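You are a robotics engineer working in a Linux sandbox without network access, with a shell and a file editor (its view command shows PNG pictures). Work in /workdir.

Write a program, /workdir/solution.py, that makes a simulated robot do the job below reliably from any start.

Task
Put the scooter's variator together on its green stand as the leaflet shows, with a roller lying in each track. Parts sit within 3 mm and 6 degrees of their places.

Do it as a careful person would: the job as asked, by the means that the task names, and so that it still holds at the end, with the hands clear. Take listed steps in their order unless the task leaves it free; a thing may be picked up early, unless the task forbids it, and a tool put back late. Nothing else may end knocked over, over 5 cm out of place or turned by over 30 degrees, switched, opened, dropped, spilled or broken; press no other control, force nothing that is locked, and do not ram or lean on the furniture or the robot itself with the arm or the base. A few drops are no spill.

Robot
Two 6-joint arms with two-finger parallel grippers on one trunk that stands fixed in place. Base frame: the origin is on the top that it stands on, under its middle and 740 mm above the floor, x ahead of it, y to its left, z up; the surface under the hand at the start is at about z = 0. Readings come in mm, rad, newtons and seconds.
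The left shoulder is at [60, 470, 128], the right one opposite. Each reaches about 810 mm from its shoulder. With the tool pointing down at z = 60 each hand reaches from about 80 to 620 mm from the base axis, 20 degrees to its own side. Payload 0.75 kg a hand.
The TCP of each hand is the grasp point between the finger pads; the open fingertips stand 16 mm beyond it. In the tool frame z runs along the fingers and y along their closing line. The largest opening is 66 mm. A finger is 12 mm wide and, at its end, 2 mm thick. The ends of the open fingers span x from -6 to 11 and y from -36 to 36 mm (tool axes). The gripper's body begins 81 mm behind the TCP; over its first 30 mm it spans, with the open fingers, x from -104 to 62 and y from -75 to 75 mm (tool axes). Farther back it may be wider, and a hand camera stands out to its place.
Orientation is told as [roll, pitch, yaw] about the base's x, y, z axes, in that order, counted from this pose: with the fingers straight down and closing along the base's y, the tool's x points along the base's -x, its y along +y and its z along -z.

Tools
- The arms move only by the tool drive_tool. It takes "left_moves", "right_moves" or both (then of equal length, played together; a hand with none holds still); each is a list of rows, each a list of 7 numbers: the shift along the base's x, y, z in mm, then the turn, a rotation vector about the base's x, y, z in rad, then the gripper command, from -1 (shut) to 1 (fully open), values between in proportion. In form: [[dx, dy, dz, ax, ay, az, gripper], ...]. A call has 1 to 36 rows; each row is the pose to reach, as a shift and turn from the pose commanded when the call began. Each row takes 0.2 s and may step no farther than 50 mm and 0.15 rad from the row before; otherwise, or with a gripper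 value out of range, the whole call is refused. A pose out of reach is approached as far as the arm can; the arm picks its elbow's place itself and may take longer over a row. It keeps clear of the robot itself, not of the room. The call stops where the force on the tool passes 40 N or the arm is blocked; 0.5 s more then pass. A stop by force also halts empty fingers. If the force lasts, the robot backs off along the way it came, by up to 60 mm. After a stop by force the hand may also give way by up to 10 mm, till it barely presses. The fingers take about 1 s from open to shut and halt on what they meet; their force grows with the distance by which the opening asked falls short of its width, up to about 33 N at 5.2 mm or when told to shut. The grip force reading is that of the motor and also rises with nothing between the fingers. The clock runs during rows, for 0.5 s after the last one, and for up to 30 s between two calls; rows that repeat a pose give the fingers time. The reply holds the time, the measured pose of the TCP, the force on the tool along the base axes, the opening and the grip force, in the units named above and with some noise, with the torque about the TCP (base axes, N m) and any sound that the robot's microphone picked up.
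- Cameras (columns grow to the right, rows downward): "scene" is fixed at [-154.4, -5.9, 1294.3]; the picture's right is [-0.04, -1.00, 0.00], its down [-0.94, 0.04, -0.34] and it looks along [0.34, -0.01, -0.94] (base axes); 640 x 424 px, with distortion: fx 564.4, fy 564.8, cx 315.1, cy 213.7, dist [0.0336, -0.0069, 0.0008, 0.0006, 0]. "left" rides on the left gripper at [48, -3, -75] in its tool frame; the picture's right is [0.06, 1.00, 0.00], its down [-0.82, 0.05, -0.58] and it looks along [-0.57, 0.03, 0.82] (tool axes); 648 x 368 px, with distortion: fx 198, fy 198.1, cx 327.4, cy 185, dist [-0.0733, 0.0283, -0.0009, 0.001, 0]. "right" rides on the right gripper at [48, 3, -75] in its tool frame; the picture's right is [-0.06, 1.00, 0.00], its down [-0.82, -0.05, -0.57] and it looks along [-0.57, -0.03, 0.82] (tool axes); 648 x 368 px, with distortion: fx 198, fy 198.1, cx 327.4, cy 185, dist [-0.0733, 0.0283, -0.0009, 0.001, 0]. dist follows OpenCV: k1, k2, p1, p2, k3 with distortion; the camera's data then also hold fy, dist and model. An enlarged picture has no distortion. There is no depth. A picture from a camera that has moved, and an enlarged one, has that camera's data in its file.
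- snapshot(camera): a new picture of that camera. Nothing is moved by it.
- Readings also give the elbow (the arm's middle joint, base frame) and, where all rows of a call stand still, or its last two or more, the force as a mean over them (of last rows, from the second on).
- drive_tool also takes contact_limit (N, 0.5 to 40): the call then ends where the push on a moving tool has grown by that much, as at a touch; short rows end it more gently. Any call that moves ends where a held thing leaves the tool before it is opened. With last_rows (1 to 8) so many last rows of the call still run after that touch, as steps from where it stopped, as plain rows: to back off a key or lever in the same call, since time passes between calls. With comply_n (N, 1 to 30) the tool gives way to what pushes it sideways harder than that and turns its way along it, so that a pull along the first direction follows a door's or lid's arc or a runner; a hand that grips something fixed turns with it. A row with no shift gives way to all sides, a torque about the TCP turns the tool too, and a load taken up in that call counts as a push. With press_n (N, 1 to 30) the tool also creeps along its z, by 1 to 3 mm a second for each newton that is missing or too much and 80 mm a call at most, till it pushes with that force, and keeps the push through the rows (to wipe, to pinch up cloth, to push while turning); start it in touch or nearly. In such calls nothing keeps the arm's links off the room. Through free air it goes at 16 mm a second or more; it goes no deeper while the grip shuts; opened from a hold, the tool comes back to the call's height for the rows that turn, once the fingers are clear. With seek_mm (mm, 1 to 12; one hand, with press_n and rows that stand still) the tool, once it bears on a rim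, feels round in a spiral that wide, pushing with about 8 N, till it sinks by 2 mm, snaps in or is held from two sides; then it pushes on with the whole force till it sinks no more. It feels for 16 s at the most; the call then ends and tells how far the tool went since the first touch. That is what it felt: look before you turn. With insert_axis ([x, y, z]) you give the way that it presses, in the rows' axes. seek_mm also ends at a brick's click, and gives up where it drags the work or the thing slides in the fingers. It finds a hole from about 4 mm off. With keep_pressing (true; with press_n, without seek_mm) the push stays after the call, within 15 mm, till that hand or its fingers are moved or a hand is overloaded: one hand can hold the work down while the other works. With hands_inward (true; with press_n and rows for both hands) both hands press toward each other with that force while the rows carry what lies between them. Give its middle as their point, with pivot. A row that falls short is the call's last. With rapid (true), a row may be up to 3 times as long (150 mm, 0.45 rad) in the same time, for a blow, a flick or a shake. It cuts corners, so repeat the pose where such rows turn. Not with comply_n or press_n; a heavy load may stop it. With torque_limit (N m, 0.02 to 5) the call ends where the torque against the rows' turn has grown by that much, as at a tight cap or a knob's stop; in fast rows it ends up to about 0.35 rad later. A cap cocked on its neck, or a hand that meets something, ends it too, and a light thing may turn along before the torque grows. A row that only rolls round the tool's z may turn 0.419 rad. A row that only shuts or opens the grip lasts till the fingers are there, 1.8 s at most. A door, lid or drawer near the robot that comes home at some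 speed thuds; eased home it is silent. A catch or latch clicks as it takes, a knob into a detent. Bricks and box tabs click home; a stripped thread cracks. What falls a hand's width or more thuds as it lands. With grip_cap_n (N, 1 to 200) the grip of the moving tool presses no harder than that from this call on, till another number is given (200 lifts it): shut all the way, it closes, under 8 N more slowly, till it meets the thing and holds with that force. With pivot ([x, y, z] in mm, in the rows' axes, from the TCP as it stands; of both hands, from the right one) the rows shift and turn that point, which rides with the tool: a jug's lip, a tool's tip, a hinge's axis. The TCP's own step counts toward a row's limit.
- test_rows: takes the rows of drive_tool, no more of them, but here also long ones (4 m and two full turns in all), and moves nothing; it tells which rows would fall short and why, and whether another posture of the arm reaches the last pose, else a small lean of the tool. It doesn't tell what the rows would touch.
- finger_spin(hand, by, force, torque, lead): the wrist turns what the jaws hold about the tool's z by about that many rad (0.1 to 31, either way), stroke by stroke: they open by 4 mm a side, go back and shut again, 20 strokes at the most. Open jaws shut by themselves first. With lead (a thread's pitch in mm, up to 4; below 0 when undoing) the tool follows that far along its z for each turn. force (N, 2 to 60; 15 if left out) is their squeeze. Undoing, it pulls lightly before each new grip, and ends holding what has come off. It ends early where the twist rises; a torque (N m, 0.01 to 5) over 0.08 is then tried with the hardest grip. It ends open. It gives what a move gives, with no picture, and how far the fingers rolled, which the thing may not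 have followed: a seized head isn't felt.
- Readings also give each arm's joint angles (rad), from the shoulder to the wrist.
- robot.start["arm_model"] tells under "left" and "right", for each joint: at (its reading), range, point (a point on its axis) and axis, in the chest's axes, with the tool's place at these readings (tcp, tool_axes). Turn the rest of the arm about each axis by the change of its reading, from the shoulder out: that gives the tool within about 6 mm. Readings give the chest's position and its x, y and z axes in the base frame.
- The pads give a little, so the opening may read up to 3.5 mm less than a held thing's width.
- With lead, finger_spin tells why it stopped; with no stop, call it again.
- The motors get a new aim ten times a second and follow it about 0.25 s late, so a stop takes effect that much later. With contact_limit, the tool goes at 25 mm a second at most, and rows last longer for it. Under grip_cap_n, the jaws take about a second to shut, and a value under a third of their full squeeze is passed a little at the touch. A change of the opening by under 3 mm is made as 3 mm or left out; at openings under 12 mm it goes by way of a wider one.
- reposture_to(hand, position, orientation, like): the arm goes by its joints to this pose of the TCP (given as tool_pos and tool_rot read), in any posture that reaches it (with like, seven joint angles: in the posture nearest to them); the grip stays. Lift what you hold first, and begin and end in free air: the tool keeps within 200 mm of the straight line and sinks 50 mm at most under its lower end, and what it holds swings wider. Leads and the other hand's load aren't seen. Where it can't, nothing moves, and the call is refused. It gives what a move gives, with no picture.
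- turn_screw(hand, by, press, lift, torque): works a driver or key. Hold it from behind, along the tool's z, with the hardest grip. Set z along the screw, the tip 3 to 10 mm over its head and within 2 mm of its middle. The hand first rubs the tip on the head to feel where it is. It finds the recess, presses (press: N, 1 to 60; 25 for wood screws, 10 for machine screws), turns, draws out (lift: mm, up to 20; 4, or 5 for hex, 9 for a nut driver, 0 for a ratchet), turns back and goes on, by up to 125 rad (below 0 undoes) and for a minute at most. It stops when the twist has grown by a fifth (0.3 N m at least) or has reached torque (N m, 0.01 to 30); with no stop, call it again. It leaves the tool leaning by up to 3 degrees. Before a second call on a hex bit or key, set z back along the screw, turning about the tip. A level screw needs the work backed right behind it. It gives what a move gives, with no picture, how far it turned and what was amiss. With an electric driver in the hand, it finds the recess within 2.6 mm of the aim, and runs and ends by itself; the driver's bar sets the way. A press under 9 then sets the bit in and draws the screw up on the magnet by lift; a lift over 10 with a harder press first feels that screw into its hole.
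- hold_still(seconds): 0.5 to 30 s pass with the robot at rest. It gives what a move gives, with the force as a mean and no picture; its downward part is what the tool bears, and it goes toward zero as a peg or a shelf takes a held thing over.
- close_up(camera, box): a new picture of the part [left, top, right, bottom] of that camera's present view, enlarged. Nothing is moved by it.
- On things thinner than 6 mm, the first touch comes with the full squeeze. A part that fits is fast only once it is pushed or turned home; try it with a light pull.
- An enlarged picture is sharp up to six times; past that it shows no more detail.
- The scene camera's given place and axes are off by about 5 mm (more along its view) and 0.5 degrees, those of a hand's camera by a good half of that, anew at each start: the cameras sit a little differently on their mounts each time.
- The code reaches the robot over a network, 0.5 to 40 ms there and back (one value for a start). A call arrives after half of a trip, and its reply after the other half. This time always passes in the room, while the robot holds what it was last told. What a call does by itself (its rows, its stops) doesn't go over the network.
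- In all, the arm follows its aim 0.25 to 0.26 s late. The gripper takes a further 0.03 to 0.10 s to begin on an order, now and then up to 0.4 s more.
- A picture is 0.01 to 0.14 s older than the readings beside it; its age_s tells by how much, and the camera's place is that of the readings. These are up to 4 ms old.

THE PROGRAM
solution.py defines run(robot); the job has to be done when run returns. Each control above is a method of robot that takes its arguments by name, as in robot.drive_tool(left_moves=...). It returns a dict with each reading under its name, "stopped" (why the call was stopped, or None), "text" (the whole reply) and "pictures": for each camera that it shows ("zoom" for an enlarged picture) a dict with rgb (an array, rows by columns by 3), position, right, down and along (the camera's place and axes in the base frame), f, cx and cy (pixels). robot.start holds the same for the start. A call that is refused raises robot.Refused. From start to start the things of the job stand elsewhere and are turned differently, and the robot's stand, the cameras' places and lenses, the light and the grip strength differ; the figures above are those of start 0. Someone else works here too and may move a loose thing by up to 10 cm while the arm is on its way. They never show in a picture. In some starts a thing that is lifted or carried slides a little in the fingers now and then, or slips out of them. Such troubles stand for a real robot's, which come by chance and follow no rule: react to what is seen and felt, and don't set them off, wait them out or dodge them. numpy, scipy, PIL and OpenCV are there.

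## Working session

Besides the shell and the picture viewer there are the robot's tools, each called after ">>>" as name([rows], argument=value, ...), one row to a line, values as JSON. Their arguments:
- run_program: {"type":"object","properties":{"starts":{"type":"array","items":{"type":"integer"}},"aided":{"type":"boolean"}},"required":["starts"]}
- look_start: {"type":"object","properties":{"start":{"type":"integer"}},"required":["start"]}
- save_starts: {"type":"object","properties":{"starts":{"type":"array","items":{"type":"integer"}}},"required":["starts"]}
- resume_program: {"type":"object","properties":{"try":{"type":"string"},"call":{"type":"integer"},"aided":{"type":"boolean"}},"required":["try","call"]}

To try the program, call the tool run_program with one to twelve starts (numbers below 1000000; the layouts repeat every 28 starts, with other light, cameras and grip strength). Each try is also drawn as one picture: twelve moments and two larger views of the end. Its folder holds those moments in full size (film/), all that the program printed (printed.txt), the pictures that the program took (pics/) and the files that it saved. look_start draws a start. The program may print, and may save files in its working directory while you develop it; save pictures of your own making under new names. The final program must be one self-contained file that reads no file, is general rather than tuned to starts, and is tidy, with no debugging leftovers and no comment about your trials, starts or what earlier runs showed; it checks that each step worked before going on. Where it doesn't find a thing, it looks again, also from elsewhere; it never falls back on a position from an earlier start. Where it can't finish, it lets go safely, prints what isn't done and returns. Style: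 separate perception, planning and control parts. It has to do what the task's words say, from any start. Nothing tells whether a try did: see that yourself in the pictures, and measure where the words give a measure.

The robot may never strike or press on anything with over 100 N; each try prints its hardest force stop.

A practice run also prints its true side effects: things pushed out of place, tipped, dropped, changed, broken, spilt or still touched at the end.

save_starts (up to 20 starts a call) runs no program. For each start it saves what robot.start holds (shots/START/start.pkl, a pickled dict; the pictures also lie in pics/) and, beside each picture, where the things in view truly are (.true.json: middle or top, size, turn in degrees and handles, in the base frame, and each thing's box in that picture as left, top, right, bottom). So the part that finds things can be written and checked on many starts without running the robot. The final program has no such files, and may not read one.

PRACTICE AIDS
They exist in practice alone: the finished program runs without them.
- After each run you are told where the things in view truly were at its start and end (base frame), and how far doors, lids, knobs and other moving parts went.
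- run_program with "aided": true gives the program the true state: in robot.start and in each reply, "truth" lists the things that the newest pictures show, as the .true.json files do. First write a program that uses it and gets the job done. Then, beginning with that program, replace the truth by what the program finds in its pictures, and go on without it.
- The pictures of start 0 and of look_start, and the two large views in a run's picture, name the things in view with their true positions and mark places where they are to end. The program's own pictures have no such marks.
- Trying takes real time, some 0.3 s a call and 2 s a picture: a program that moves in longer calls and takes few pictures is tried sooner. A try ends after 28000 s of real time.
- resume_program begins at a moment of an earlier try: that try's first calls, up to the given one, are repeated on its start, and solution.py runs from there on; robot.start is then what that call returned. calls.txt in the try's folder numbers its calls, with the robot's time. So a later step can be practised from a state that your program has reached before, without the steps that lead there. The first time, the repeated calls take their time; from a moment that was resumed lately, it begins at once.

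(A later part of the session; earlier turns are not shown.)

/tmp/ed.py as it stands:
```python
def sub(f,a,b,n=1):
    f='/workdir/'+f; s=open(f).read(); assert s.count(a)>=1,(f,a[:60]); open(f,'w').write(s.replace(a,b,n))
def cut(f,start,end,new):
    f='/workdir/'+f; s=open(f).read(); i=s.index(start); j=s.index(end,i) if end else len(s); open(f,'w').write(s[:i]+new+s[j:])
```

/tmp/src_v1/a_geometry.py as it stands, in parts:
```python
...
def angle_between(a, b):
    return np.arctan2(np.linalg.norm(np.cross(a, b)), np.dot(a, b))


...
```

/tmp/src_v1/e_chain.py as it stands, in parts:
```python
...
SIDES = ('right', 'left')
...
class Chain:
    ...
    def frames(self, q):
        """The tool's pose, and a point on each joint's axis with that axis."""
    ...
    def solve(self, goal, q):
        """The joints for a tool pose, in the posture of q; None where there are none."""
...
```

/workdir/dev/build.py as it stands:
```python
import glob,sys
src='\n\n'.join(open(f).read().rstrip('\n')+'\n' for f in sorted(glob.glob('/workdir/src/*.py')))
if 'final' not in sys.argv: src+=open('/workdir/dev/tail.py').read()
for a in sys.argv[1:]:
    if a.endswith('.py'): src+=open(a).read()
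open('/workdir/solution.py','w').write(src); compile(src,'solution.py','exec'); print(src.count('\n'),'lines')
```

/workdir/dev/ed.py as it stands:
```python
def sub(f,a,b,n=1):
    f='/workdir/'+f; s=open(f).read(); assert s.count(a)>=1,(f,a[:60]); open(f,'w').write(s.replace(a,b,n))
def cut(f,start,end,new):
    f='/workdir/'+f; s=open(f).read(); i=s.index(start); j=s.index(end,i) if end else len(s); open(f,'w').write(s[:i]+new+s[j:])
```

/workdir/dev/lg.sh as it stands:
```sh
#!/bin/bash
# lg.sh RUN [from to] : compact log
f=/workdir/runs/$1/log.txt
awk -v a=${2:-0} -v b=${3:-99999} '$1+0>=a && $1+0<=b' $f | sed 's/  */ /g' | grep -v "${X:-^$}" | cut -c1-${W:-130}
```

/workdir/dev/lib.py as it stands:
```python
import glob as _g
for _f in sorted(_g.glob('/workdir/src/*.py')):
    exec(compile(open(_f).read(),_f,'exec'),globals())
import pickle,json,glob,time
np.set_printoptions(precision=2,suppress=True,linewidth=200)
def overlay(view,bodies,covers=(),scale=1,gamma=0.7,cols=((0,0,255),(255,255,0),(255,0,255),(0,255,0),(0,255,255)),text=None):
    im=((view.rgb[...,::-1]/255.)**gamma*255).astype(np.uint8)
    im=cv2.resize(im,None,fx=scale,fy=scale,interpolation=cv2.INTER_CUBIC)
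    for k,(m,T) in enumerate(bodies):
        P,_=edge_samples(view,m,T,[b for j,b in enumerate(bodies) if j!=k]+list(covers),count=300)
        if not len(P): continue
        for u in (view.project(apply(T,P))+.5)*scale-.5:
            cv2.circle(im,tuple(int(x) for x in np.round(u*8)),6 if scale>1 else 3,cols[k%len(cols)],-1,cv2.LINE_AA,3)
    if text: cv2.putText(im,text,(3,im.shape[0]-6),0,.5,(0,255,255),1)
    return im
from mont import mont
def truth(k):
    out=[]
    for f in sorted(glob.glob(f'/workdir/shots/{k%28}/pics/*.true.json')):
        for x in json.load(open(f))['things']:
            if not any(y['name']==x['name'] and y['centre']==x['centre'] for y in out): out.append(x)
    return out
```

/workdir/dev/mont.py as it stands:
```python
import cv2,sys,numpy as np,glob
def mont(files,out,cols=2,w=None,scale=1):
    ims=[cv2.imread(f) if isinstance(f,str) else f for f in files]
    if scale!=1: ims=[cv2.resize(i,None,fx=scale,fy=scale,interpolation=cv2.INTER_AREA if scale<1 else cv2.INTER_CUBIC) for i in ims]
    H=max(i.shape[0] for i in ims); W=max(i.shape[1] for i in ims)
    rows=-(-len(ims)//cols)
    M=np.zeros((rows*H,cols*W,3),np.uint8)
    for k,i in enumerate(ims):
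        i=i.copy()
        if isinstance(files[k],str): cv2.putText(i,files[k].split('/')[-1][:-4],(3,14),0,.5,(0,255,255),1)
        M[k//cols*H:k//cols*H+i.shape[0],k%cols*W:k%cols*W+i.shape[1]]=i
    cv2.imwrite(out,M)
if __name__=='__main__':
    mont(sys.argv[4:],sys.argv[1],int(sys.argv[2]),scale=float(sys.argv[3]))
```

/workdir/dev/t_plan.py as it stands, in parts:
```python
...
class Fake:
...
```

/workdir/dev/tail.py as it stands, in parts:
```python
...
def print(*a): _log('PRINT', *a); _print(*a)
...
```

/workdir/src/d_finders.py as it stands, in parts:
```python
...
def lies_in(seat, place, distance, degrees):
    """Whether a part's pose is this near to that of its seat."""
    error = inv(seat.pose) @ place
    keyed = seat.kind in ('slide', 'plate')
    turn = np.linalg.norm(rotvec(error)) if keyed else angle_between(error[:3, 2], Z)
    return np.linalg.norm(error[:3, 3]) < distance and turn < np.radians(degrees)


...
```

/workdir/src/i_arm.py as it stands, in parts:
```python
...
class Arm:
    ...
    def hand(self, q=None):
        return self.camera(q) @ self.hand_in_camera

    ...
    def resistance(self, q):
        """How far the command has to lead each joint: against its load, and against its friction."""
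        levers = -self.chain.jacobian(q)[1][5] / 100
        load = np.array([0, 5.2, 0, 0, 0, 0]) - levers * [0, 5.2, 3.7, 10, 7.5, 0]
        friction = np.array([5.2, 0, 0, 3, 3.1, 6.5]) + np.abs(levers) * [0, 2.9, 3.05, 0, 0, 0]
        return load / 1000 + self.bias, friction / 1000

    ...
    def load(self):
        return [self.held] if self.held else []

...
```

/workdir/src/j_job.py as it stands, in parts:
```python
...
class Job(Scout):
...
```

```bash
cd /workdir && X='pulley\|rec\|down' dev/lg.sh 019_start34 60 135 | head -48; cat > dev/stats.py <<'E'
import sys,re,glob,numpy as np
np.set_printoptions(precision=2,suppress=True,linewidth=160)
T=[];D=[];S=[];N=[]
for f in sorted(glob.glob(f'/workdir/runs/{sys.argv[1]}_*/log.txt')):
    L=open(f).read().split('\n'); n=0
    for i,l in enumerate(L):
        v=lambda k=0: np.array(re.findall(r'\(([^)]*)\)',l)[k].split(','),float)
        if ' trim ' in l: T.append(v()); n+=1
        if ' align ' in l: N.append(n); n=0
        if ' dip ' in l and ' align ' in L[i-1]: D.append(np.r_[v(),'SWAY' in L[i+1]])
        if 'SWAY' in l: S.append(v()[2])
T=np.array(T);D=np.array(D)
print('trim',len(T),'rms',np.sqrt((T**2).mean(0)),'pct',np.percentile(np.linalg.norm(T,axis=1),[25,50,75,95]),'per align',np.bincount(N))
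print('dips',len(D),'swayed',int(D[:,3].sum()),'height pct',np.percentile(D[:,2],[0,10,50,75,90,100]),'hist',np.histogram(D[:,2],np.arange(-4,9))[0])
print('sway left',np.round(S,1)[:60])
E
python dev/stats.py 019
```

```text
 67 48 PLAN boss right lean 0 open 32 cost 0.11 tips (-106,-177,40) spot False way 1
 69 52 hov boss (-106,-177,28) -> (-105.6,-177.1,28.9) z(0.0,0.0,1.0) yaw 2 fit 0.84 815 col 0.80
 70 52 PLAN boss right lean 0 open 32 cost 0.01 tips (-106,-177,40) spot False way 1
 71 57 trim (-0.06,-0.01,0.06)
 71 57 align (-0.2,-0.0,0.1) -0.6 (-0.3,-0.0,-0.1)
 72 60 lower (0.2,0.5,0.7) z 41.1 F (1,2,-0)
 73 61 grip 0.0 -> 20.0
 76 65 held boss d(0.6,0.1,0.3) turn(-0.2,0.1,-0.9) w 20.0 best 0.88
 79 67 held boss d(-0.0,-0.0,0.1) turn(0.0,-0.0,-2.7) w 20.0 best 0.89
 81 72 trim (0.66,1.34,-0.08)
 82 76 trim (-0.10,-0.66,-0.13)
 83 80 trim (-0.57,-0.18,0.08)
 84 84 trim (0.17,0.36,-0.01)
 84 84 align (0.2,0.2,-0.0) 7.7 (0.0,0.0,0.0)
 85 86 dip (-0.4,-0.2,0.8) z 110.1 F (0,-0,-1)
 86 91 lower (-0.4,-0.3,1.1) z 56.8 F (-2,-3,-1)
 87 91 held@ boss d(0.0,-0.1,0.1) turn(0.2,0.1,0.7) w 20.0 best 0.90
 87 91 HOME boss True
 88 92 grip 25.0 -> 25.0
 91 94 seat boss True (-0.4,-0.0,0.5) (-0.1,-0.0,-0.1) best 0.87 n 471
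 92 94 PLAN roller right lean 0 open 25 cost 0.11 tips (-198,-69,6) spot False way 2
 94 98 hov roller (-198,-70,3) -> (-192.3,-72.2,9.8) z(-0.9,0.4,-0.0) yaw -31 fit 0.64 706 col 1.00
 95 98 PLAN roller right lean 0 open 25 cost 0.01 tips (-192,-72,13) spot False way 1
 96 101 align (-0.6,-0.3,0.0) 0.3 (0.0,-0.2,-0.0)
 97 104 lower (1.2,-2.1,-0.5) z 12.4 F (1,-0,-0)
 98 108 trim (-0.19,-0.85,0.03)
 99 109 grip 0.0 -> 13.0
102 115 held roller d(0.4,0.2,-0.7) turn(-1.6,5.4,-0.1) w 13.0 best 0.91
105 118 held roller d(0.0,0.0,-0.0) turn(-0.2,-6.9,0.2) w 13.0 best 0.83
107 122 trim (0.49,-0.15,0.02)
108 126 trim (0.33,-0.02,-0.01)
108 126 align (0.2,-0.2,-0.0) 7.4 (0.3,-0.4,0.0)
109 128 dip (0.2,-0.5,-0.1) z 59.2 F (-3,-4,-2)
110 128 held@ roller d(-0.0,-0.0,0.0) turn(0.1,5.2,-0.1) w 13.0 best 0.84
110 128 HOME roller False
113 132 held roller d(-0.0,0.0,-0.1) turn(-0.1,-0.8,0.1) w 13.0 best 0.85
115 137 trim (0.06,0.16,-0.03)
115 137 align (-0.1,-0.2,-0.0) 6.4 (0.3,-0.5,0.1)
116 139 dip (0.7,0.2,0.9) z 60.2 F (2,3,1)
117 139 held@ roller d(0.0,-0.0,0.2) turn(0.3,-1.7,0.1) w 13.0 best 0.91
117 139 HOME roller False
120 143 held roller d(-0.0,0.0,-0.2) turn(-0.1,1.4,-0.1) w 13.0 best 0.91
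122 147 trim (-0.01,-0.10,0.06)
123 151 trim (-0.26,0.24,-0.04)
124 156 trim (0.34,0.19,0.03)
124 156 align (0.1,0.0,0.0) 7.1 (0.1,-0.2,-0.1)
125 158 dip (-0.5,-0.1,0.6) z 59.9 F (-2,-3,-2)
126 158 held@ roller d(0.0,-0.0,0.1) turn(0.2,-1.8,0.1) w 13.0 best 0.86
trim 581 rms [0.46 0.54 0.06] pct [0.36 0.58 0.83 1.24] per align [21 85 44 36 32 18  9  4]
dips 187 swayed 18 height pct [-1.4  -0.6   0.5   1.15  1.7   4.4 ] hist [ 0  0  4 42 81 45 11  3  1  0  0  0]
sway left [ 0.9 -2.1 -0.2 -0.8 -0.4 -0.1 -0.1 -0.4  0.2 -0.9 -0.9 -0.8 -2.1 -0.2 -0.4 -0.8  1.1 -0.4 -1.1 -0.7]
```

```bash
cd /workdir/dev && python - <<'E'
from ed import *
sub('src/d_finders.py',"else angle_between(error[:3, 2], Z)","else np.arccos(min(abs(error[2, 2]), 1))")
E
cd ..; grep -n -B7 -A12 "STOPPED" runs/019_start32/log.txt | grep -v "pulley\|trim\|down" | sed 's/^[0-9]*[-:]//; s/  */ /g' | cut -c1-120 | head -70; grep -B6 -A8 "STOPPED" runs/019_start48/log.txt | grep -v "pulley\|trim\|down" | sed 's/  */ /g' | cut -c1-120
```

```text
 51 44 hov boss (-167,-60,19) -> (-164.7,-58.3,19.4) z(0.0,-0.0,1.0) yaw 1 fit 0.87 800 col 0.80
 52 44 PLAN boss right lean 0 open 32 cost 0.01 tips (-165,-58,31) spot False way 1
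 53 49 align (-0.0,0.7,0.1) 0.1 (0.3,-1.0,-0.1)
 54 52 lower (0.4,-1.1,-0.4) z 30.5 F (-1,-4,-1)
 55 53 grip 0.0 -> 19.7
 56 54 STOPPED stopped in row 3 (right hand): the held thing left the tool; the commanded pose is now the measured one
 56 54 PRINT Setback: the right arm was stopped: stopped in row 3 (right hand): the held thing left the tool; the comman
 61 60 grip 66.0 -> 66.1
 63 60 rec boss (-36,-26,20) -> None fit 0.38 228 col 0.00
 64 60 rec boss (-164,-62,20) -> (-160.7,-58.7,18.1) z(0.0,0.0,1.0) yaw -2 fit 0.60 299 col 0.80
 65 60 PLAN boss right lean 0 open 32 cost 0.06 tips (-161,-59,30) spot False way 1
 67 64 hov boss (-161,-59,18) -> (-159.5,-57.4,19.2) z(0.0,0.0,1.0) yaw -3 fit 0.87 808 col 0.80
 68 64 PLAN boss right lean 0 open 32 cost 0.01 tips (-159,-57,31) spot False way 1
 69 69 align (0.0,0.9,-0.0) -1.1 (0.0,-0.5,0.0)
 70 72 lower (1.0,-0.2,0.1) z 30.8 F (-1,-4,-0)
 71 72 grip 0.0 -> 20.0
 72 74 STOPPED stopped in row 3 (right hand): the held thing left the tool; the commanded pose is now the measured one
 72 74 PRINT Setback: the right arm was stopped: stopped in row 3 (right hand): the held thing left the tool; the comman
 77 79 grip 66.0 -> 66.1
 79 79 rec boss (-35,-26,20) -> None fit 0.41 236 col 0.00
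 80 79 rec boss (-159,-62,20) -> (-156.5,-60.0,18.3) z(0.0,0.0,1.0) yaw 5 fit 0.64 297 col 0.80
 81 79 PLAN boss right lean 0 open 32 cost 0.06 tips (-156,-60,30) spot False way 1
 83 83 hov boss (-156,-60,18) -> (-155.6,-58.9,19.1) z(0.0,0.0,1.0) yaw 7 fit 0.85 810 col 0.80
 84 83 PLAN boss right lean 0 open 32 cost 0.01 tips (-156,-59,31) spot False way 1
 85 88 align (0.1,-0.1,-0.0) -0.9 (0.2,-0.3,0.1)
 86 90 lower (1.1,1.6,0.2) z 30.9 F (3,4,-1)
-
483 861 align (0.3,-0.0,0.1) 6.5 (-0.0,-0.0,-0.2)
484 863 dip (-0.8,-1.4,0.3) z 63.9 F (1,1,-1)
485 864 lower (0.7,0.6,1.3) z 61.4 F (2,3,0)
486 864 held@ roller d(0.0,0.0,-0.0) turn(-0.1,-13.0,-0.1) w 12.8 best 0.88
486 864 HOME roller False
488 868 STOPPED stopped in row 4 (right hand): the held thing left the tool; the commanded pose is now the measured one
488 868 PRINT Setback: the right arm was stopped: stopped in row 4 (right hand): the held thing left the tool; the comma
491 873 PRINT Not done; still to be fitted: roller, roller, roller, roller, roller, slide, slide, slide, plate, collar
491 873 END real 803
250 415 align (-0.4,-0.1,0.0) 7.1 (0.2,-0.6,-0.0)
251 417 dip (0.0,-0.3,2.3) z 61.6 F (-2,-2,-3)
252 422 SWAY 0.02 z 59.0 (-0.9,0.1,-0.2)
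253 422 held@ roller d(-0.1,-0.1,0.1) turn(0.0,0.5,0.2) w 12.9 best 0.90
253 422 HOME roller False
254 424 PRINT Setback: the roller does not go in
256 428 STOPPED stopped in row 10 (right hand): the held thing left the tool; the commanded pose is now the measured one
256 428 PRINT Setback: the right arm was stopped: stopped in row 10 (right hand): the held thing left the tool; the comm
261 433 grip 66.0 -> 65.9
263 433 rec roller (-3,-126,14) -> (-1.2,-126.5,18.3) z(-0.4,0.9,0.0) yaw 39 fit 0.63 411 col 0.94
264 433 PLAN roller right lean 0 open 25 cost 0.08 tips (-1,-127,21) spot False way 1
266 437 hov roller (-1,-126,18) -> (-0.5,-126.9,18.7) z(-0.3,0.9,0.0) yaw 60 fit 0.83 375 col 0.98
267 437 PLAN roller right lean 0 open 25 cost 0.02 tips (-0,-127,22) spot False way 1
267 437 align (-0.2,-0.1,-0.6) 0.8 (2.2,0.6,1.2)
```

```bash
cd /workdir && grep -h "held roller" runs/019_start32/log.txt runs/019_start48/log.txt | awk '{print $1,$5,$6}' | awk -F'[(,)]' '($2*$2+$3*$3+$4*$4>1.0)' | tr '\n' ';'; for s in 33 34 42 49; do echo; echo $s; grep -h "held" runs/019_start$s/log.txt | awk '{print $1,$5,$6}' | awk -F'[(,)]' '($2*$2+$3*$3+$4*$4>6.0)' | tr '\n' ';'; done
```

```text
244 d(-2.0,0.1,-0.2) turn(-0.7,2.5,-0.3);295 d(0.4,-0.1,2.0) turn(0.9,6.9,-0.5);352 d(-0.9,-0.0,-0.9) turn(1.0,2.4,-0.1);408 d(0.8,0.0,0.9) turn(-0.1,6.9,-0.2);457 d(-0.2,0.1,1.0) turn(-0.2,3.4,0.1);460 d(0.1,-0.1,1.8) turn(0.7,0.5,-0.8);111 d(1.6,0.0,-0.7) turn(0.3,3.5,0.1);272 d(-1.0,0.0,-0.7) turn(0.7,29.4,-0.9);323 d(1.0,0.2,-0.4) turn(-1.4,6.9,0.3);385 d(0.8,0.2,-0.8) turn(-1.3,7.8,-0.6);
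33

34

42
354 d(-0.9,0.0,-3.6) turn(1.1,-2.6,-0.4);739 d(-0.2,-0.1,3.0) turn(0.9,16.9,-0.3);
49
319 d(0.0,-0.1,2.8) turn(0.4,4.2,-0.1);
```

```bash
cd /workdir && python dev/build.py
```

```text
1882 lines
```

>>> run_program(starts=[32,48,62,70,83])

```text
start 32: the program ran to its end; ended at 670 s after 407 calls; force stops 0; side effects: none; picture: runs/020_start32/film.png
truly, at the start (base frame, mm): pulley boss middle [160.0, -240.0, 19.0], turned 133.0 degrees; roller weight middle [217.0, -319.0, 18.0], turned -115.0 degrees; roller weight middle [158.0, 5.0, 9.0], turned 89.0 degrees; roller weight middle [235.0, 107.0, 18.0], turned -48.0 degrees; roller weight middle [155.0, 51.0, 9.0], turned -112.0 degrees; roller weight middle [110.0, -177.0, 9.0], turned -31.0 degrees; roller weight middle [347.0, 97.0, 18.0], turned -168.0 degrees; slide piece middle [436.0, -140.0, 17.0], turned 82.0 degrees; slide piece middle [458.0, 64.0, 17.0], turned 40.0 degrees; slide piece middle [361.0, 70.0, 17.0], turned -16.0 degrees; ramp plate middle [310.0, -395.0, 23.0], turned -90.0 degrees; thrust collar middle [434.0, -365.0, 13.0], turned -117.0 degrees; variator pulley middle [325.0, -180.0, 47.0], turned -90.0 degrees; variator job board middle [340.0, -180.0, 15.0], turned -90.0 degrees; leaflet middle [605.0, -207.0, 133.0], turned -89.0 degrees
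truly, at the end (base frame, mm): roller weight middle [350.0, -180.0, 54.0], turned -180.0 degrees; roller weight middle [312.0, -158.0, 54.0], turned 120.0 degrees; roller weight middle [313.0, -201.0, 54.0], turned -120.0 degrees; roller weight middle [300.0, -180.0, 54.0], turned -180.0 degrees; roller weight middle [337.0, -200.0, 54.0], turned 120.0 degrees; slide piece middle [356.0, -162.0, 62.0], turned 30.0 degrees; slide piece middle [325.0, -215.0, 62.0], turned -90.0 degrees; slide piece middle [295.0, -162.0, 62.0], turned 151.0 degrees; ramp plate middle [325.0, -180.0, 69.0], turned -90.0 degrees; thrust collar middle [325.0, -180.0, 78.0], turned -93.0 degrees; variator pulley middle [325.0, -180.0, 47.0], turned -90.0 degrees; variator job board middle [340.0, -180.0, 15.0], turned -90.0 degrees; yellow cloth middle [304.0, -678.0, 20.0], its own corners [[371.0, -580.0, 1.0], [299.0, -641.0, 1.0], [166.0, -679.0, 1.0], [406.0, -753.0, 1.0]], 32% lying open; leaflet middle [605.0, -207.0, 133.0], turned -89.0 degrees
Setback: the fingers do not get round a roller
Setback: the fingers do not get round a roller
The variator is put together.

start 48: the program ran to its end; ended at 870 s after 504 calls; force stops 0; side effects: none; picture: runs/020_start48/film.png
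truly, at the start (base frame, mm): pulley boss middle [84.0, -30.0, 19.0], turned -77.0 degrees; roller weight middle [46.0, 65.0, 9.0], turned -149.0 degrees; roller weight middle [156.0, 91.0, 18.0], turned -89.0 degrees; roller weight middle [249.0, 207.0, 18.0], turned -165.0 degrees; roller weight middle [159.0, -172.0, 18.0], turned 25.0 degrees; roller weight middle [113.0, 33.0, 9.0], turned -51.0 degrees; roller weight middle [170.0, 193.0, 18.0], turned -168.0 degrees; slide piece middle [405.0, -74.0, 17.0], turned 176.0 degrees; slide piece middle [421.0, 104.0, 17.0], turned -62.0 degrees; slide piece middle [369.0, 82.0, 17.0], turned 157.0 degrees; ramp plate middle [260.0, -295.0, 23.0], turned -90.0 degrees; thrust collar middle [405.0, -219.0, 13.0], turned 28.0 degrees; variator pulley middle [275.0, -80.0, 47.0], turned -90.0 degrees; variator job board middle [290.0, -80.0, 15.0], turned -90.0 degrees; leaflet middle [552.0, -26.0, 133.0], turned -93.0 degrees
truly, at the end (base frame, mm): pulley boss middle [275.0, -79.0, 44.0], turned -60.0 degrees; roller weight middle [263.0, -58.0, 54.0], turned -60.0 degrees; roller weight middle [251.0, -80.0, 54.0], turned 178.0 degrees; roller weight middle [288.0, -101.0, 54.0], turned -60.0 degrees; roller weight middle [300.0, -80.0, 54.0], turned 0.0 degrees; roller weight middle [287.0, -58.0, 54.0], turned -120.0 degrees; roller weight middle [263.0, -102.0, 54.0], turned -120.0 degrees; slide piece middle [305.0, -63.0, 62.0], turned 30.0 degrees; slide piece middle [275.0, -115.0, 62.0], turned -90.0 degrees; slide piece middle [245.0, -62.0, 62.0], turned 150.0 degrees; ramp plate middle [275.0, -79.0, 69.0], turned -90.0 degrees; thrust collar middle [275.0, -79.0, 78.0], turned 28.0 degrees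; yellow cloth middle [254.0, -578.0, 20.0], its own corners [[321.0, -480.0, 1.0], [249.0, -541.0, 1.0], [116.0, -579.0, 1.0], [356.0, -653.0, 1.0]], 32% lying open; variator pulley middle [275.0, -80.0, 47.0], turned -90.0 degrees; variator job board middle [290.0, -80.0, 15.0], turned -90.0 degrees
Setback: the right hand does not settle where it should
The variator is put together.

start 62: the program ran to its end; ended at 368 s after 237 calls; force stops 0; side effects: none; picture: runs/020_start62/film.png
truly, at the start (base frame, mm): pulley boss middle [220.0, -257.0, 28.0], turned -136.0 degrees; roller weight middle [119.0, 11.0, 9.0], turned 92.0 degrees; roller weight middle [216.0, -64.0, 18.0], turned 50.0 degrees; roller weight middle [247.0, 196.0, 18.0], turned 71.0 degrees; roller weight middle [132.0, -152.0, 9.0], turned -113.0 degrees; roller weight middle [269.0, 144.0, 18.0], turned -90.0 degrees; roller weight middle [263.0, 241.0, 9.0], turned -12.0 degrees; slide piece middle [452.0, 26.0, 17.0], turned 17.0 degrees; slide piece middle [467.0, 238.0, 8.0], turned -69.0 degrees; slide piece middle [388.0, 86.0, 17.0], turned -60.0 degrees; ramp plate middle [310.0, -295.0, 23.0], turned -90.0 degrees; thrust collar middle [404.0, -266.0, 13.0], turned 80.0 degrees; variator pulley middle [325.0, -80.0, 47.0], turned -90.0 degrees; variator job board middle [340.0, -80.0, 15.0], turned -90.0 degrees; leaflet middle [608.0, -33.0, 133.0], turned -86.0 degrees
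truly, at the end (base frame, mm): pulley boss middle [325.0, -80.0, 44.0], turned -136.0 degrees; roller weight middle [372.0, -207.0, 18.0], turned 38.0 degrees; roller weight middle [337.0, -59.0, 54.0], turned 60.0 degrees; roller weight middle [246.0, 194.0, 18.0], turned 71.0 degrees; roller weight middle [350.0, -80.0, 54.0], turned 180.0 degrees; roller weight middle [269.0, 142.0, 18.0], turned -90.0 degrees; roller weight middle [263.0, 241.0, 9.0], turned -12.0 degrees; slide piece middle [452.0, 26.0, 17.0], turned 17.0 degrees; slide piece middle [467.0, 238.0, 8.0], turned -69.0 degrees; slide piece middle [388.0, 86.0, 17.0], turned -60.0 degrees; ramp plate middle [310.0, -295.0, 23.0], turned -90.0 degrees; thrust collar middle [404.0, -266.0, 13.0], turned 80.0 degrees; yellow cloth middle [304.0, -578.0, 20.0], its own corners [[371.0, -480.0, 1.0], [299.0, -541.0, 1.0], [166.0, -579.0, 1.0], [406.0, -653.0, 1.0]], 32% lying open; variator pulley middle [325.0, -80.0, 47.0], turned -90.0 degrees; variator job board middle [340.0, -80.0, 15.0], turned -90.0 degrees
Setback: the right hand does not settle where it should
Setback: the right hand does not settle where it should
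Setback: the right hand does not settle where it should
Setback: the right hand does not settle where it should
Setback: the right hand does not settle where it should
Setback: the right hand does not settle where it should
Not done; still to be fitted: roller, roller, roller, roller, slide, slide, slide, plate, collar

start 70: the program ran to its end; ended at 654 s after 410 calls; force stops 0; side effects: none; picture: runs/020_start70/film.png
truly, at the start (base frame, mm): pulley boss middle [155.0, -262.0, 19.0], turned 58.0 degrees; roller weight middle [183.0, -82.0, 9.0], turned 115.0 degrees; roller weight middle [126.0, 98.0, 9.0], turned -16.0 degrees; roller weight middle [280.0, 146.0, 18.0], turned -114.0 degrees; roller weight middle [185.0, 73.0, 9.0], turned 178.0 degrees; roller weight middle [315.0, 65.0, 18.0], turned -90.0 degrees; roller weight middle [342.0, 155.0, 18.0], turned 34.0 degrees; slide piece middle [451.0, -40.0, 17.0], turned -38.0 degrees; slide piece middle [442.0, 255.0, 8.0], turned -120.0 degrees; ramp plate middle [310.0, -345.0, 23.0], turned -90.0 degrees; thrust collar middle [410.0, -291.0, 13.0], turned 52.0 degrees; variator pulley middle [325.0, -130.0, 47.0], turned -90.0 degrees; variator job board middle [340.0, -130.0, 15.0], turned -90.0 degrees; leaflet middle [613.0, -152.0, 133.0], turned -87.0 degrees
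truly, at the end (base frame, mm): pulley boss middle [325.0, -130.0, 44.0], turned 46.0 degrees; roller weight middle [349.0, -130.0, 54.0], turned 0.0 degrees; roller weight middle [301.0, -130.0, 54.0], turned 0.0 degrees; roller weight middle [313.0, -151.0, 54.0], turned -120.0 degrees; roller weight middle [337.0, -108.0, 54.0], turned -120.0 degrees; roller weight middle [312.0, -108.0, 54.0], turned -59.0 degrees; roller weight middle [337.0, -152.0, 54.0], turned 120.0 degrees; slide piece middle [356.0, -112.0, 62.0], turned 30.0 degrees; slide piece middle [442.0, 255.0, 8.0], turned -120.0 degrees; slide piece middle [159.0, -22.0, 6.0], turned 162.0 degrees; ramp plate middle [310.0, -345.0, 23.0], turned -90.0 degrees; thrust collar middle [410.0, -291.0, 13.0], turned 52.0 degrees; yellow cloth middle [304.0, -627.0, 20.0], its own corners [[372.0, -530.0, 1.0], [299.0, -591.0, 1.0], [166.0, -629.0, 1.0], [406.0, -703.0, 1.0]], 32% lying open; variator pulley middle [325.0, -130.0, 47.0], turned -90.0 degrees; variator job board middle [340.0, -130.0, 15.0], turned -90.0 degrees; leaflet middle [613.0, -152.0, 133.0], turned -87.0 degrees
Setback: the fingers missed a roller
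Setback: a roller is not where it was
Setback: a pose is out of the right arm's reach
Setback: a pose is out of the right arm's reach
Setback: a pose is out of the right arm's reach
Setback: a pose is out of the right arm's reach
Setback: a pose is out of the right arm's reach
Setback: a pose is out of the right arm's reach
Not done; still to be fitted: slide, slide, plate, collar

start 83: the program ran to its end; ended at 943 s after 530 calls; force stops 0; side effects: none; picture: runs/020_start83/film.png
truly, at the start (base frame, mm): pulley boss middle [119.0, -300.0, 10.0], turned 91.0 degrees; roller weight middle [142.0, 72.0, 9.0], turned 16.0 degrees; roller weight middle [61.0, 60.0, 9.0], turned -80.0 degrees; roller weight middle [200.0, 175.0, 18.0], turned -90.0 degrees; roller weight middle [128.0, -101.0, 9.0], turned 24.0 degrees; roller weight middle [159.0, -68.0, 18.0], turned -27.0 degrees; roller weight middle [133.0, 179.0, 7.0], turned -111.0 degrees; slide piece middle [425.0, -218.0, 17.0], turned 33.0 degrees; slide piece middle [353.0, 311.0, 8.0], turned 84.0 degrees; slide piece middle [450.0, 134.0, 6.0], turned 79.0 degrees; ramp plate middle [260.0, -295.0, 23.0], turned -90.0 degrees; thrust collar middle [377.0, -79.0, 13.0], turned 138.0 degrees; variator pulley middle [275.0, -80.0, 47.0], turned -90.0 degrees; variator job board middle [290.0, -80.0, 15.0], turned -90.0 degrees; leaflet middle [558.0, -91.0, 133.0], turned -87.0 degrees
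truly, at the end (base frame, mm): roller weight middle [250.0, -80.0, 54.0], turned 0.0 degrees; roller weight middle [262.0, -58.0, 54.0], turned -60.0 degrees; roller weight middle [288.0, -101.0, 54.0], turned -60.0 degrees; roller weight middle [287.0, -58.0, 54.0], turned 60.0 degrees; slide piece middle [306.0, -63.0, 62.0], turned 30.0 degrees; slide piece middle [275.0, -115.0, 62.0], turned -90.0 degrees; slide piece middle [244.0, -62.0, 62.0], turned 150.0 degrees; ramp plate middle [275.0, -80.0, 69.0], turned -91.0 degrees; thrust collar middle [275.0, -80.0, 78.0], turned 131.0 degrees; yellow cloth middle [254.0, -577.0, 20.0], its own corners [[322.0, -480.0, 1.0], [249.0, -541.0, 1.0], [116.0, -579.0, 1.0], [356.0, -653.0, 1.0]], 32% lying open; variator pulley middle [275.0, -80.0, 47.0], turned -90.0 degrees; variator job board middle [290.0, -80.0, 15.0], turned -90.0 degrees; leaflet middle [558.0, -91.0, 133.0], turned -87.0 degrees
Setback: the right hand does not settle where it should
The variator is put together.
```

```bash
cd /workdir && grep -m2 -B14 "does not settle" runs/020_start62/log.txt | sed 's/  */ /g' | cut -c1-110; echo; grep -m1 -B10 "does not settle" runs/020_start48/log.txt | sed 's/  */ /g' | cut -c1-110; echo;  grep -m1 -B10 "does not settle" runs/020_start83/log.txt | sed 's/  */ /g' | cut -c1-110
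```

```text
145 184 held roller d(-0.8,0.2,0.5) turn(-0.8,-4.5,-0.4) w 12.9 best 0.89
146 184 pulley (-0.5,-0.2,0.8) -0.0 0.77 557
147 186 down (-0.5,0.5,-1.5) bias (0,-4,3,14,4,-15)
148 186 held roller d(-0.0,-0.0,-0.0) turn(0.4,5.3,0.2) w 12.9 best 0.86
149 186 pulley (-0.7,-0.1,0.9) -0.1 0.78 464
150 190 trim (3.28,-1.14,-0.34)
151 194 trim (2.52,-1.05,-0.27)
152 198 trim (1.75,-0.63,-0.29)
153 203 trim (2.07,0.55,-0.22)
154 207 trim (1.07,-0.27,-0.15)
155 211 trim (1.16,-1.16,-0.11)
156 215 trim (0.02,-0.80,-0.02)
157 219 trim (0.90,0.29,-0.10)
158 223 trim (0.66,0.38,-0.11)
158 223 PRINT Setback: the right hand does not settle where it should
--
166 237 hov roller (47,-127,30) -> (47.6,-125.3,18.8) z(-0.6,0.8,-0.0) yaw -136 fit 0.85 346 col 0.98
167 237 PLAN roller right lean 0 open 25 cost 0.02 tips (48,-125,22) spot False way 1
168 240 down (-2.7,-7.7,-0.3) bias (0,10,3,-20,-20,20)
169 240 hov roller (48,-125,19) -> (47.4,-125.3,19.2) z(-0.6,0.8,-0.0) yaw -15 fit 0.85 381 col 0.98
170 240 PLAN roller right lean 0 open 25 cost 0.01 tips (47,-125,22) spot False way 1
171 243 down (-3.9,-7.4,0.8) bias (0,13,0,-20,-20,20)
172 245 down (-2.2,-6.4,-1.2) bias (0,9,3,-20,-20,20)
173 248 down (-2.8,-7.4,1.0) bias (0,10,3,-20,-20,20)
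174 250 down (-4.2,-8.1,0.7) bias (0,13,-1,-20,-20,20)
175 252 down (-1.9,-7.3,0.6) bias (0,14,0,-20,-20,20)
176 255 down (-2.2,-7.4,-1.1) bias (0,11,0,-20,-20,20)
177 257 down (-1.9,-7.7,0.3) bias (0,13,-2,-20,-20,20)
178 259 down (-2.9,-7.5,0.8) bias (0,13,-0,-20,-20,20)
179 262 down (-0.7,-5.3,0.9) bias (0,13,2,-20,-20,20)
179 262 PRINT Setback: the right hand does not settle where it should

 99 126 pulley (0.5,0.2,0.7) -0.0 0.76 527
100 130 trim (0.41,0.61,0.01)
101 134 trim (0.04,0.53,-0.04)
102 138 trim (-0.12,-0.54,-0.06)
103 142 trim (-0.31,-0.65,0.00)
104 146 trim (-1.20,-0.83,0.01)
105 150 trim (-0.68,-0.37,0.05)
106 155 trim (0.34,-0.44,0.01)
107 159 trim (0.40,0.55,0.03)
108 161 down (-0.1,0.1,-0.1) bias (0,1,-5,-1,1,-2)
108 161 PRINT Setback: the right hand does not settle where it should

492 861 pulley (-0.9,-0.7,0.4) 0.0 0.78 307
493 866 trim (0.11,0.52,0.06)
494 870 trim (-0.24,0.26,-0.05)
495 874 trim (-0.46,-0.41,0.07)
496 878 trim (0.62,0.50,0.05)
497 882 trim (-0.33,-0.80,0.07)
498 887 trim (-0.26,0.86,-0.05)
499 889 down (0.7,1.4,1.0) bias (0,-1,-1,1,1,-1)
500 893 trim (1.11,1.03,-0.07)
501 897 trim (0.33,0.53,-0.02)
501 897 PRINT Setback: the right hand does not settle where it should
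```

```bash
cd /workdir && grep -m2 -B7 "out of the right" runs/020_start70/log.txt | grep -v "trim\|pulley" | sed 's/  */ /g' | cut -c1-130; echo; grep -B7 -A6 "fingers missed" runs/020_start70/log.txt | sed 's/  */ /g' | cut -c1-120; echo; grep -B6 "get round" runs/020_start32/log.txt | sed 's/  */ /g' | cut -c1-120
```

```text
396 618 grip 0.0 -> 10.6
398 624 down (-1.7,-0.8,0.4) bias (0,-1,1,1,-3,-0)
399 624 held slide d(0.1,0.0,1.9) turn(0.3,12.5,-0.1) w 10.6 best 0.60
400 626 lower (1.1,-3.6,1.9) z 7.3 F (2,-7,-0)
401 627 dip (0.7,-3.9,2.1) z 6.5 F (0,-1,1)
402 628 grip 19.1 -> 18.6
405 637 PLAN slide right lean 45 open 23 cost 1.68 tips (-165,108,7) spot (-1,-118,9) way 1
405 637 PRINT Setback: a pose is out of the right arm's reach
406 637 PLAN slide right lean 45 open 23 cost 1.68 tips (-165,108,7) spot (-1,-118,9) way 1
406 637 PRINT Setback: a pose is out of the right arm's reach

202 250 trim (0.51,0.04,0.05)
203 254 trim (-1.25,-1.46,0.04)
204 258 trim (-0.31,1.39,-0.01)
204 258 align (-0.4,0.5,-0.0) 4.5 (-0.1,0.0,0.0)
205 261 lower (0.4,1.4,0.3) z 14.3 F (0,2,-1)
206 262 grip 0.0 -> 0.0
207 264 grip 25.0 -> 25.1
207 264 PRINT Setback: the fingers missed a roller
209 265 PLAN roller right lean 0 open 25 cost 0.09 tips (-196,229,14) spot False way 1
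210 268 down (0.7,1.6,3.6) bias (0,1,7,2,-8,-1)
211 268 hov roller (-196,229,11) -> None fit 0.01 362 col 0.00
211 268 PRINT Setback: a roller is not where it was
215 274 grip 66.0 -> 66.1
220 276 rec roller (23,44,14) -> (8.0,17.1,66.1) z(-0.9,0.5,0.1) yaw 108 fit 0.84 324 col 0.90

207 337 PLAN roller right lean 30 open 25 cost 0.61 tips (23,277,23) spot False way 1
208 340 down (-0.0,-2.6,-0.5) bias (0,-4,-3,3,3,-3)
209 344 trim (-0.51,-0.90,-0.03)
209 344 align (-0.2,-0.2,-0.0) -0.1 (0.3,-0.2,0.1)
210 347 lower (0.7,-1.3,2.6) z 25.5 F (2,4,-2)
211 348 dip (1.7,-2.3,6.0) z 27.3 F (-4,-11,-2)
211 348 PRINT Setback: the fingers do not get round a roller
213 350 PLAN roller right lean 30 open 25 cost 0.62 tips (23,277,23) spot False way 1
214 352 down (-0.0,-0.7,-1.0) bias (0,-4,-8,4,7,-3)
215 352 hov roller (24,277,20) -> (24.1,277.1,20.4) z(-0.2,1.0,0.0) yaw 95 fit 0.85 361 col 0.97
216 352 PLAN roller right lean 30 open 25 cost 0.61 tips (23,277,23) spot False way 1
216 352 align (0.1,0.7,-0.4) -1.2 (0.3,-0.0,0.8)
217 355 lower (1.5,2.2,5.3) z 28.3 F (4,12,-0)
217 355 PRINT Setback: the fingers do not get round a roller
```

```bash
cd /workdir/dev && export OMP_NUM_THREADS=1 && cat > t_sends.py <<'E'
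from lib import *
import sys
from t_plan import Fake
run=sys.argv[1]; k=int(run.split('start')[1]); job=Job(Fake(k%28)); S=pickle.load(open(f'/workdir/runs/{run}/sends.pkl','rb'))
a,b=int(sys.argv[2]),int(sys.argv[3]); last=S[0][3]
F=lambda v,n=0:' '.join('%.*f'%(n,x) for x in v)
for n,side,c,q,bias,*w in S:
    arm=job.arms[SIDES.index(side)]; arm.bias=np.zeros(6); load,fr=arm.resistance(q)
    if a<=n<=b: print(n,side[0],len(c),'q',F(q,2),'| dq',F((q-last)*1000),'| err',F((c[-1]-q-load)*1000),'| prev',F((c[-2]-q-load)*1000) if len(c)>1 else '','| fr '+F(fr*1000) if n==a else '')
    last=q
print(F(job.arms[0].chain.limits.ravel(),2))
E
python t_sends.py 020_start62 132 150; python t_sends.py 020_start32 208 217; grep -n "test_rows\|STOPPED" ../runs/020_start62/log.txt | head -5; grep -E "PLAN|hov" ../runs/020_start62/log.txt | awk '$1>125 && $1<146' | sed 's/  */ /g'
```

```text
132 r 5 q 0.98 0.52 1.19 0.02 1.42 -0.10 | dq -0 -40 -70 1 108 -0 | err 0 10 -16 -0 8 0 | prev 0 -5 -25 -0 11 0 | fr 5 14 9 3 3 6
136 r 20 q 1.37 0.25 2.07 0.96 0.21 -1.15 | dq 386 -279 883 947 -1210 -1050 | err 1 2 1 -7 -0 6 | prev 5 16 12 -4 -3 -1 
139 r 9 q 1.39 0.23 2.09 0.82 0.16 -0.99 | dq 20 -16 20 -145 -50 158 | err -1 1 3 20 5 -21 | prev 3 15 14 23 1 -27 
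140 r 18 q 1.39 0.23 2.09 0.80 0.17 -0.98 | dq 0 -1 -1 -18 5 14 | err -0 2 3 24 4 -23 | prev -0 2 3 24 4 -23 
141 r 11 q 1.38 0.29 2.11 1.22 0.13 -1.40 | dq -1 57 20 423 -40 -427 | err 2 3 2 8 -3 -10 | prev 7 17 12 11 -6 -16 
142 r 1 q 1.39 0.29 2.11 1.16 0.13 -1.35 | dq 1 0 -1 -61 -2 57 | err 2 3 3 69 -0 -67 | prev  
143 r 3 q 1.39 0.20 2.08 0.72 0.20 -0.89 | dq 1 -84 -35 -444 70 452 | err -1 4 11 -22 2 20 | prev -1 -10 -0 -25 5 27 
144 r 16 q 1.02 0.46 1.27 0.03 1.40 -1.11 | dq -362 262 -808 -684 1200 -217 | err -1 -2 2 1 4 -2 | prev -1 12 11 1 1 -2 
147 r 9 q 1.02 0.49 1.35 0.03 1.29 -1.11 | dq -8 24 86 1 -112 -4 | err 4 -5 3 0 4 -1 | prev 4 9 12 0 1 -1 
150 r 18 q 1.02 0.49 1.35 0.05 1.29 -1.12 | dq -0 -1 1 17 0 -9 | err 0 -3 2 -3 0 1 | prev 0 -3 2 -3 0 1 
-3.05 3.05 -1.82 1.22 0.03 3.11 -3.05 3.05 -1.83 2.20 -3.05 3.05
208 r 8 q 1.27 0.92 0.75 -0.54 1.20 1.13 | dq -1 -4 -20 -3 55 -23 | err -0 -1 -6 7 1 -4 | prev -0 17 5 4 -2 2 | fr 5 18 11 3 3 6
209 r 18 q 1.27 0.92 0.76 -0.54 1.18 1.13 | dq 0 -2 4 0 -17 2 | err -0 -2 -7 5 8 -5 | prev -0 -2 -7 5 8 -5 
210 r 10 q 1.27 0.94 0.80 -0.56 1.14 1.16 | dq 0 17 39 -16 -42 29 | err -0 1 -6 9 -0 -5 | prev -0 20 5 6 -3 1 
211 r 4 q 1.27 0.94 0.79 -0.56 1.15 1.16 | dq 0 1 -7 -5 11 2 | err -0 2 3 9 -6 -6 | prev -0 20 3 9 -6 -6 
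212 r 3 q 1.27 0.90 0.72 -0.55 1.24 1.11 | dq -0 -39 -72 12 87 -51 | err 0 13 -6 9 3 -2 | prev 0 -5 -17 12 6 -8 
214 r 8 q 1.27 0.92 0.75 -0.54 1.19 1.12 | dq -0 24 36 9 -48 14 | err -0 -2 -11 7 8 -2 | prev -0 16 0 4 5 4 
217 r 10 q 1.28 0.95 0.77 -0.56 1.15 1.15 | dq 0 23 17 -14 -43 27 | err -0 -1 0 9 8 -5 | prev -0 17 11 6 5 1 
-3.05 3.05 -1.82 1.22 0.03 3.11 -3.05 3.05 -1.83 2.20 -3.05 3.05
5: 12    10 test_rows 1 is at the shoulder); short by 1.0 mm and 1.728 rad; another posture of the arm reaches t
135 162 PLAN roller right lean 40 open 25 cost 1.21 tips (-207,90,11) spot False way 2
137 167 hov roller (-207,92,8) -> (-204.8,87.9,10.1) z(1.0,0.0,0.0) yaw 91 fit 0.91 368 col 0.83
138 167 PLAN roller right lean 40 open 25 cost 0.97 tips (-205,86,12) spot False way 1
```

```bash
cd /workdir/dev && export OMP_NUM_THREADS=1 && cat > t_load.py <<'E'
from lib import *
import glob
from t_plan import Fake
np.set_printoptions(precision=2,suppress=True,linewidth=160)
job=Job(Fake(0)); R={j:[] for j in range(6)}
def feats(arm,q,j):
    tool,P,A=arm.chain.frames(q); a=A[j]; t=lambda v: -np.cross(a,v)[2]
    return [1,t(tool[:3,0]),t(tool[:3,1]),t(tool[:3,2]),t(P[4]-P[2])/300*(j<3),t(P[2]-P[1])/300*(j<2)]
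for f in sorted(glob.glob('/workdir/runs/0[12][5-90-9]_*/sends.pkl')):
    if f.split('/')[-2][:3] not in ('015','019','020','021','022'): continue
    S=pickle.load(open(f,'rb')); last={}
    for n,side,c,q,bias,*w in S:
        arm=job.arms[SIDES.index(side)]; arm.bias=np.zeros(6); load,fr=arm.resistance(q); q0=last.get(side); last[side]=q
        if q0 is None or q[4]<0.45 or len(c)<3: continue
        sway=len(c)==18 and np.abs(c[0]-c[-1])[[0,2]].max()<1e-9
        for j in range(6):
            if sway and j>=3 and abs(c[0][3]-c[-1][3])<0.014 and f.split('/')[-2][:3]!='015': R[j].append((feats(arm,q,j),0,(c[-1]-q)[j]*1e3,load[j]*1e3,fr[j]*1e3,f))
            elif not sway and j<3 and arm.hand(q)[2,3]>0:
                d=np.sign((c[-2]-c[-1])[j]); step=abs(c[-3][j]-c[-4][j]) if len(c)>3 else 1
                if abs((c[-2]-c[-1])[j])>0.9*fr[j] and abs(q-q0)[j]>0.015: R[j].append((feats(arm,q,j),d*(1 if step<0.012 else 2),(c[-2]-q)[j]*1e3,load[j]*1e3,fr[j]*1e3,f))
for j in range(6):
    F=np.array([r[0] for r in R[j]]); d,y,l,fr=(np.array([r[k] for r in R[j]]) for k in (1,2,3,4)); s=np.sign(d)
    old=y-l-s*fr
    for name,m in (('slow',abs(d)<2),('all',abs(d)<9))[:1+(j<3)]:
        A=np.c_[F,s[:,None]*np.c_[np.ones(len(s)),fr]]; ok=m&(abs(old)<20)
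        x=np.linalg.solve(A[ok].T@A[ok]+0.02*np.eye(8),A[ok].T@y[ok]); r=y-A@x
        runs=np.array([q[5] for q in R[j]]); per=[r[ok&(runs==u)].mean() for u in np.unique(runs[ok])]
        print(j+1,name,ok.sum(),'pos',(s[ok]>0).sum(),'old mean %.1f sd %.1f new sd %.1f run-sd %.1f'%(old[ok].mean(),old[ok].std(),r[ok].std(),np.std(per)),x)
E
python t_load.py
```

```text
1 slow 72 pos 44 old mean 0.2 sd 2.0 new sd 2.0 run-sd 2.7 [0.24 0.   0.   0.   0.   0.   0.18 0.95]
1 all 659 pos 277 old mean -0.4 sd 3.6 new sd 3.6 run-sd 0.8 [-0.46  0.    0.    0.    0.    0.    0.18  0.92]
2 slow 1253 pos 1034 old mean -0.3 sd 2.7 new sd 2.6 run-sd 0.9 [  4.16  -0.65  -0.87  -8.05 -14.3  -16.46   0.9    0.87]
2 all 2280 pos 1294 old mean 0.4 sd 3.4 new sd 3.2 run-sd 0.9 [ -1.83  -0.62  -0.3   -4.57  -7.72 -16.66   2.39   0.77]
3 slow 1219 pos 1023 old mean 0.6 sd 3.9 new sd 3.9 run-sd 1.9 [-0.71  0.74  0.55 -2.9  -9.15  0.    3.74  0.54]
3 all 2256 pos 1328 old mean 0.4 sd 4.7 new sd 4.6 run-sd 1.6 [-3.84  0.86 -0.29 -2.57 -6.28  0.    3.11  0.72]
4 slow 857 pos 0 old mean 0.2 sd 1.9 new sd 1.6 run-sd 0.4 [-0.18  0.07 -0.48 -7.7   0.    0.    0.    0.  ]
5 slow 857 pos 0 old mean -0.4 sd 3.2 new sd 3.1 run-sd 1.6 [-0.79 -0.25  0.29 -6.25  0.    0.    0.    0.  ]
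6 slow 857 pos 0 old mean 0.1 sd 2.0 new sd 2.0 run-sd 0.7 [ 0.07  5.38 -0.17 -0.    0.    0.    0.    0.  ]
```

```bash
cd /workdir/dev && export OMP_NUM_THREADS=1 && cat >> t_load.py <<'E'
for j in (3,4,5):
    F=np.array([r[0] for r in R[j]]); y,l=(np.array([r[k] for r in R[j]]) for k in (2,3)); x=F[:,3] if j<5 else F[:,1]
    b=np.digitize(x,[-.6,-.3,-.1,.1,.3,.6]); print(j+1,[(round(x[b==k].mean(),2),int((b==k).sum()),round(y[b==k].mean(),1),round(l[b==k].mean(),1)) for k in np.unique(b)])
E
python t_load.py | tail -3 | sed 's/np.float64//g'
```

```text
4 [((-0.38), 8, (3.5), (7.6)), ((-0.21), 4, (4.7), (4.2)), ((-0.0), 829, (0.1), (0.0)), ((0.43), 16, (-4.1), (-8.7))]
5 [((-0.49), 6, (2.5), (7.4)), ((-0.21), 7, (0.3), (3.1)), ((0.02), 824, (-0.7), (-0.3)), ((0.18), 9, (-1.8), (-2.7)), ((0.42), 11, (-5.0), (-6.3))]
6 [((0.0), 857, (0.1), (0.0))]
```

```bash
cd /workdir && X='trim\|pulley\|down' dev/lg.sh 020_start70 196 246; echo ...; X='trim\|pulley\|down' dev/lg.sh 020_start70 362 405
```

```text
196 237 seat roller True (0.1,0.4,-0.3) (0.2,0.2,0.2) best 0.93 n 382
197 237 PLAN roller right lean 0 open 25 cost 0.22 tips (-196,229,12) spot False way 1
199 242 hov roller (-196,230,9) -> (-196.1,228.7,11.0) z(0.3,1.0,0.0) yaw 147 fit 0.85 620 col 0.91
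200 242 PLAN roller right lean 0 open 25 cost 0.09 tips (-196,229,14) spot False way 1
204 258 align (-0.4,0.5,-0.0) 4.5 (-0.1,0.0,0.0)
205 261 lower (0.4,1.4,0.3) z 14.3 F (0,2,-1)
206 262 grip 0.0 -> 0.0
207 264 grip 25.0 -> 25.1
207 264 PRINT Setback: the fingers missed a roller
209 265 PLAN roller right lean 0 open 25 cost 0.09 tips (-196,229,14) spot False way 1
211 268 hov roller (-196,229,11) -> None fit 0.01 362 col 0.00
211 268 PRINT Setback: a roller is not where it was
215 274 grip 66.0 -> 66.1
220 276 rec roller (23,44,14) -> (8.0,17.1,66.1) z(-0.9,0.5,0.1) yaw 108 fit 0.84 324 col 0.90
228 287 rec roller (-164,281,14) -> (-169.4,281.1,9.1) z(0.3,1.0,0.0) yaw 55 fit 0.69 335 col 0.94
230 291 PLAN roller right lean 10 open 25 cost 0.40 tips (-10,194,21) spot False way 1
232 296 hov roller (-10,194,18) -> (-7.9,194.7,19.9) z(-1.0,0.0,0.0) yaw 111 fit 0.93 376 col 1.00
233 296 PLAN roller right lean 10 open 25 cost 0.19 tips (-8,194,23) spot False way 1
234 301 align (0.7,-0.1,0.0) -7.5 (-0.0,0.2,-0.1)
235 303 lower (-1.6,0.6,-0.8) z 22.0 F (-5,-10,-2)
237 308 grip 0.0 -> 12.9
240 312 held roller d(0.9,-0.0,0.0) turn(0.3,-6.4,0.0) w 12.9 best 0.94
243 315 held roller d(-0.0,-0.0,-0.0) turn(0.0,-3.6,-0.1) w 12.9 best 0.88
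...
363 553 PLAN slide right lean 0 open 22 cost 0.20 tips (110,-10,18) spot False way 1
365 558 hov slide (110,-10,17) -> (109.2,-11.3,17.9) z(0.0,0.0,1.0) yaw -49 fit 0.82 689 col 0.99
366 558 PLAN slide right lean 0 open 22 cost 0.10 tips (109,-11,19) spot False way 1
368 567 align (-0.3,-0.4,0.1) 0.0 (0.2,0.0,-0.1)
369 570 lower (-0.3,0.1,-0.9) z 18.0 F (-2,-2,-1)
370 571 grip 0.0 -> 10.3
373 577 held slide d(-0.5,-0.0,-1.0) turn(0.2,-0.5,0.5) w 10.3 best 0.77
376 579 held slide d(0.0,0.0,-0.0) turn(-0.0,0.1,-0.0) w 10.3 best 0.78
380 592 align (-0.3,0.1,-0.1) 6.6 (-0.1,0.2,0.2)
381 594 dip (-0.5,-0.7,0.8) z 76.5 F (-3,-4,-2)
382 596 lower (0.6,0.1,0.5) z 62.5 F (-1,-1,-2)
383 596 held@ slide d(0.0,0.0,-0.1) turn(0.0,-0.1,-0.1) w 10.3 best 0.71
383 596 HOME slide True
384 597 grip 14.6 -> 14.1
387 599 seat slide True (0.9,0.1,-0.2) (0.1,-0.3,0.3) best 0.70 n 640
389 602 PLAN slide left lean 0 open 23 cost 0.46 tips (161,253,3) spot (-165,113,0) way 1
391 606 hov slide (161,253,5) -> (162.8,251.4,6.1) z(1.0,-0.2,0.1) yaw -100 fit 0.61 456 col 0.92
392 606 PLAN slide left lean 0 open 23 cost 0.34 tips (163,251,5) spot (-165,113,0) way 1
394 614 align (-0.0,0.1,-0.1) 1.8 (0.1,-0.2,0.1)
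395 617 lower (0.2,-0.1,1.2) z 5.8 F (-3,1,-1)
396 618 grip 0.0 -> 10.6
399 624 held slide d(0.1,0.0,1.9) turn(0.3,12.5,-0.1) w 10.6 best 0.60
400 626 lower (1.1,-3.6,1.9) z 7.3 F (2,-7,-0)
401 627 dip (0.7,-3.9,2.1) z 6.5 F (0,-1,1)
402 628 grip 19.1 -> 18.6
405 637 PLAN slide right lean 45 open 23 cost 1.68 tips (-165,108,7) spot (-1,-118,9) way 1
405 637 PRINT Setback: a pose is out of the right arm's reach
```

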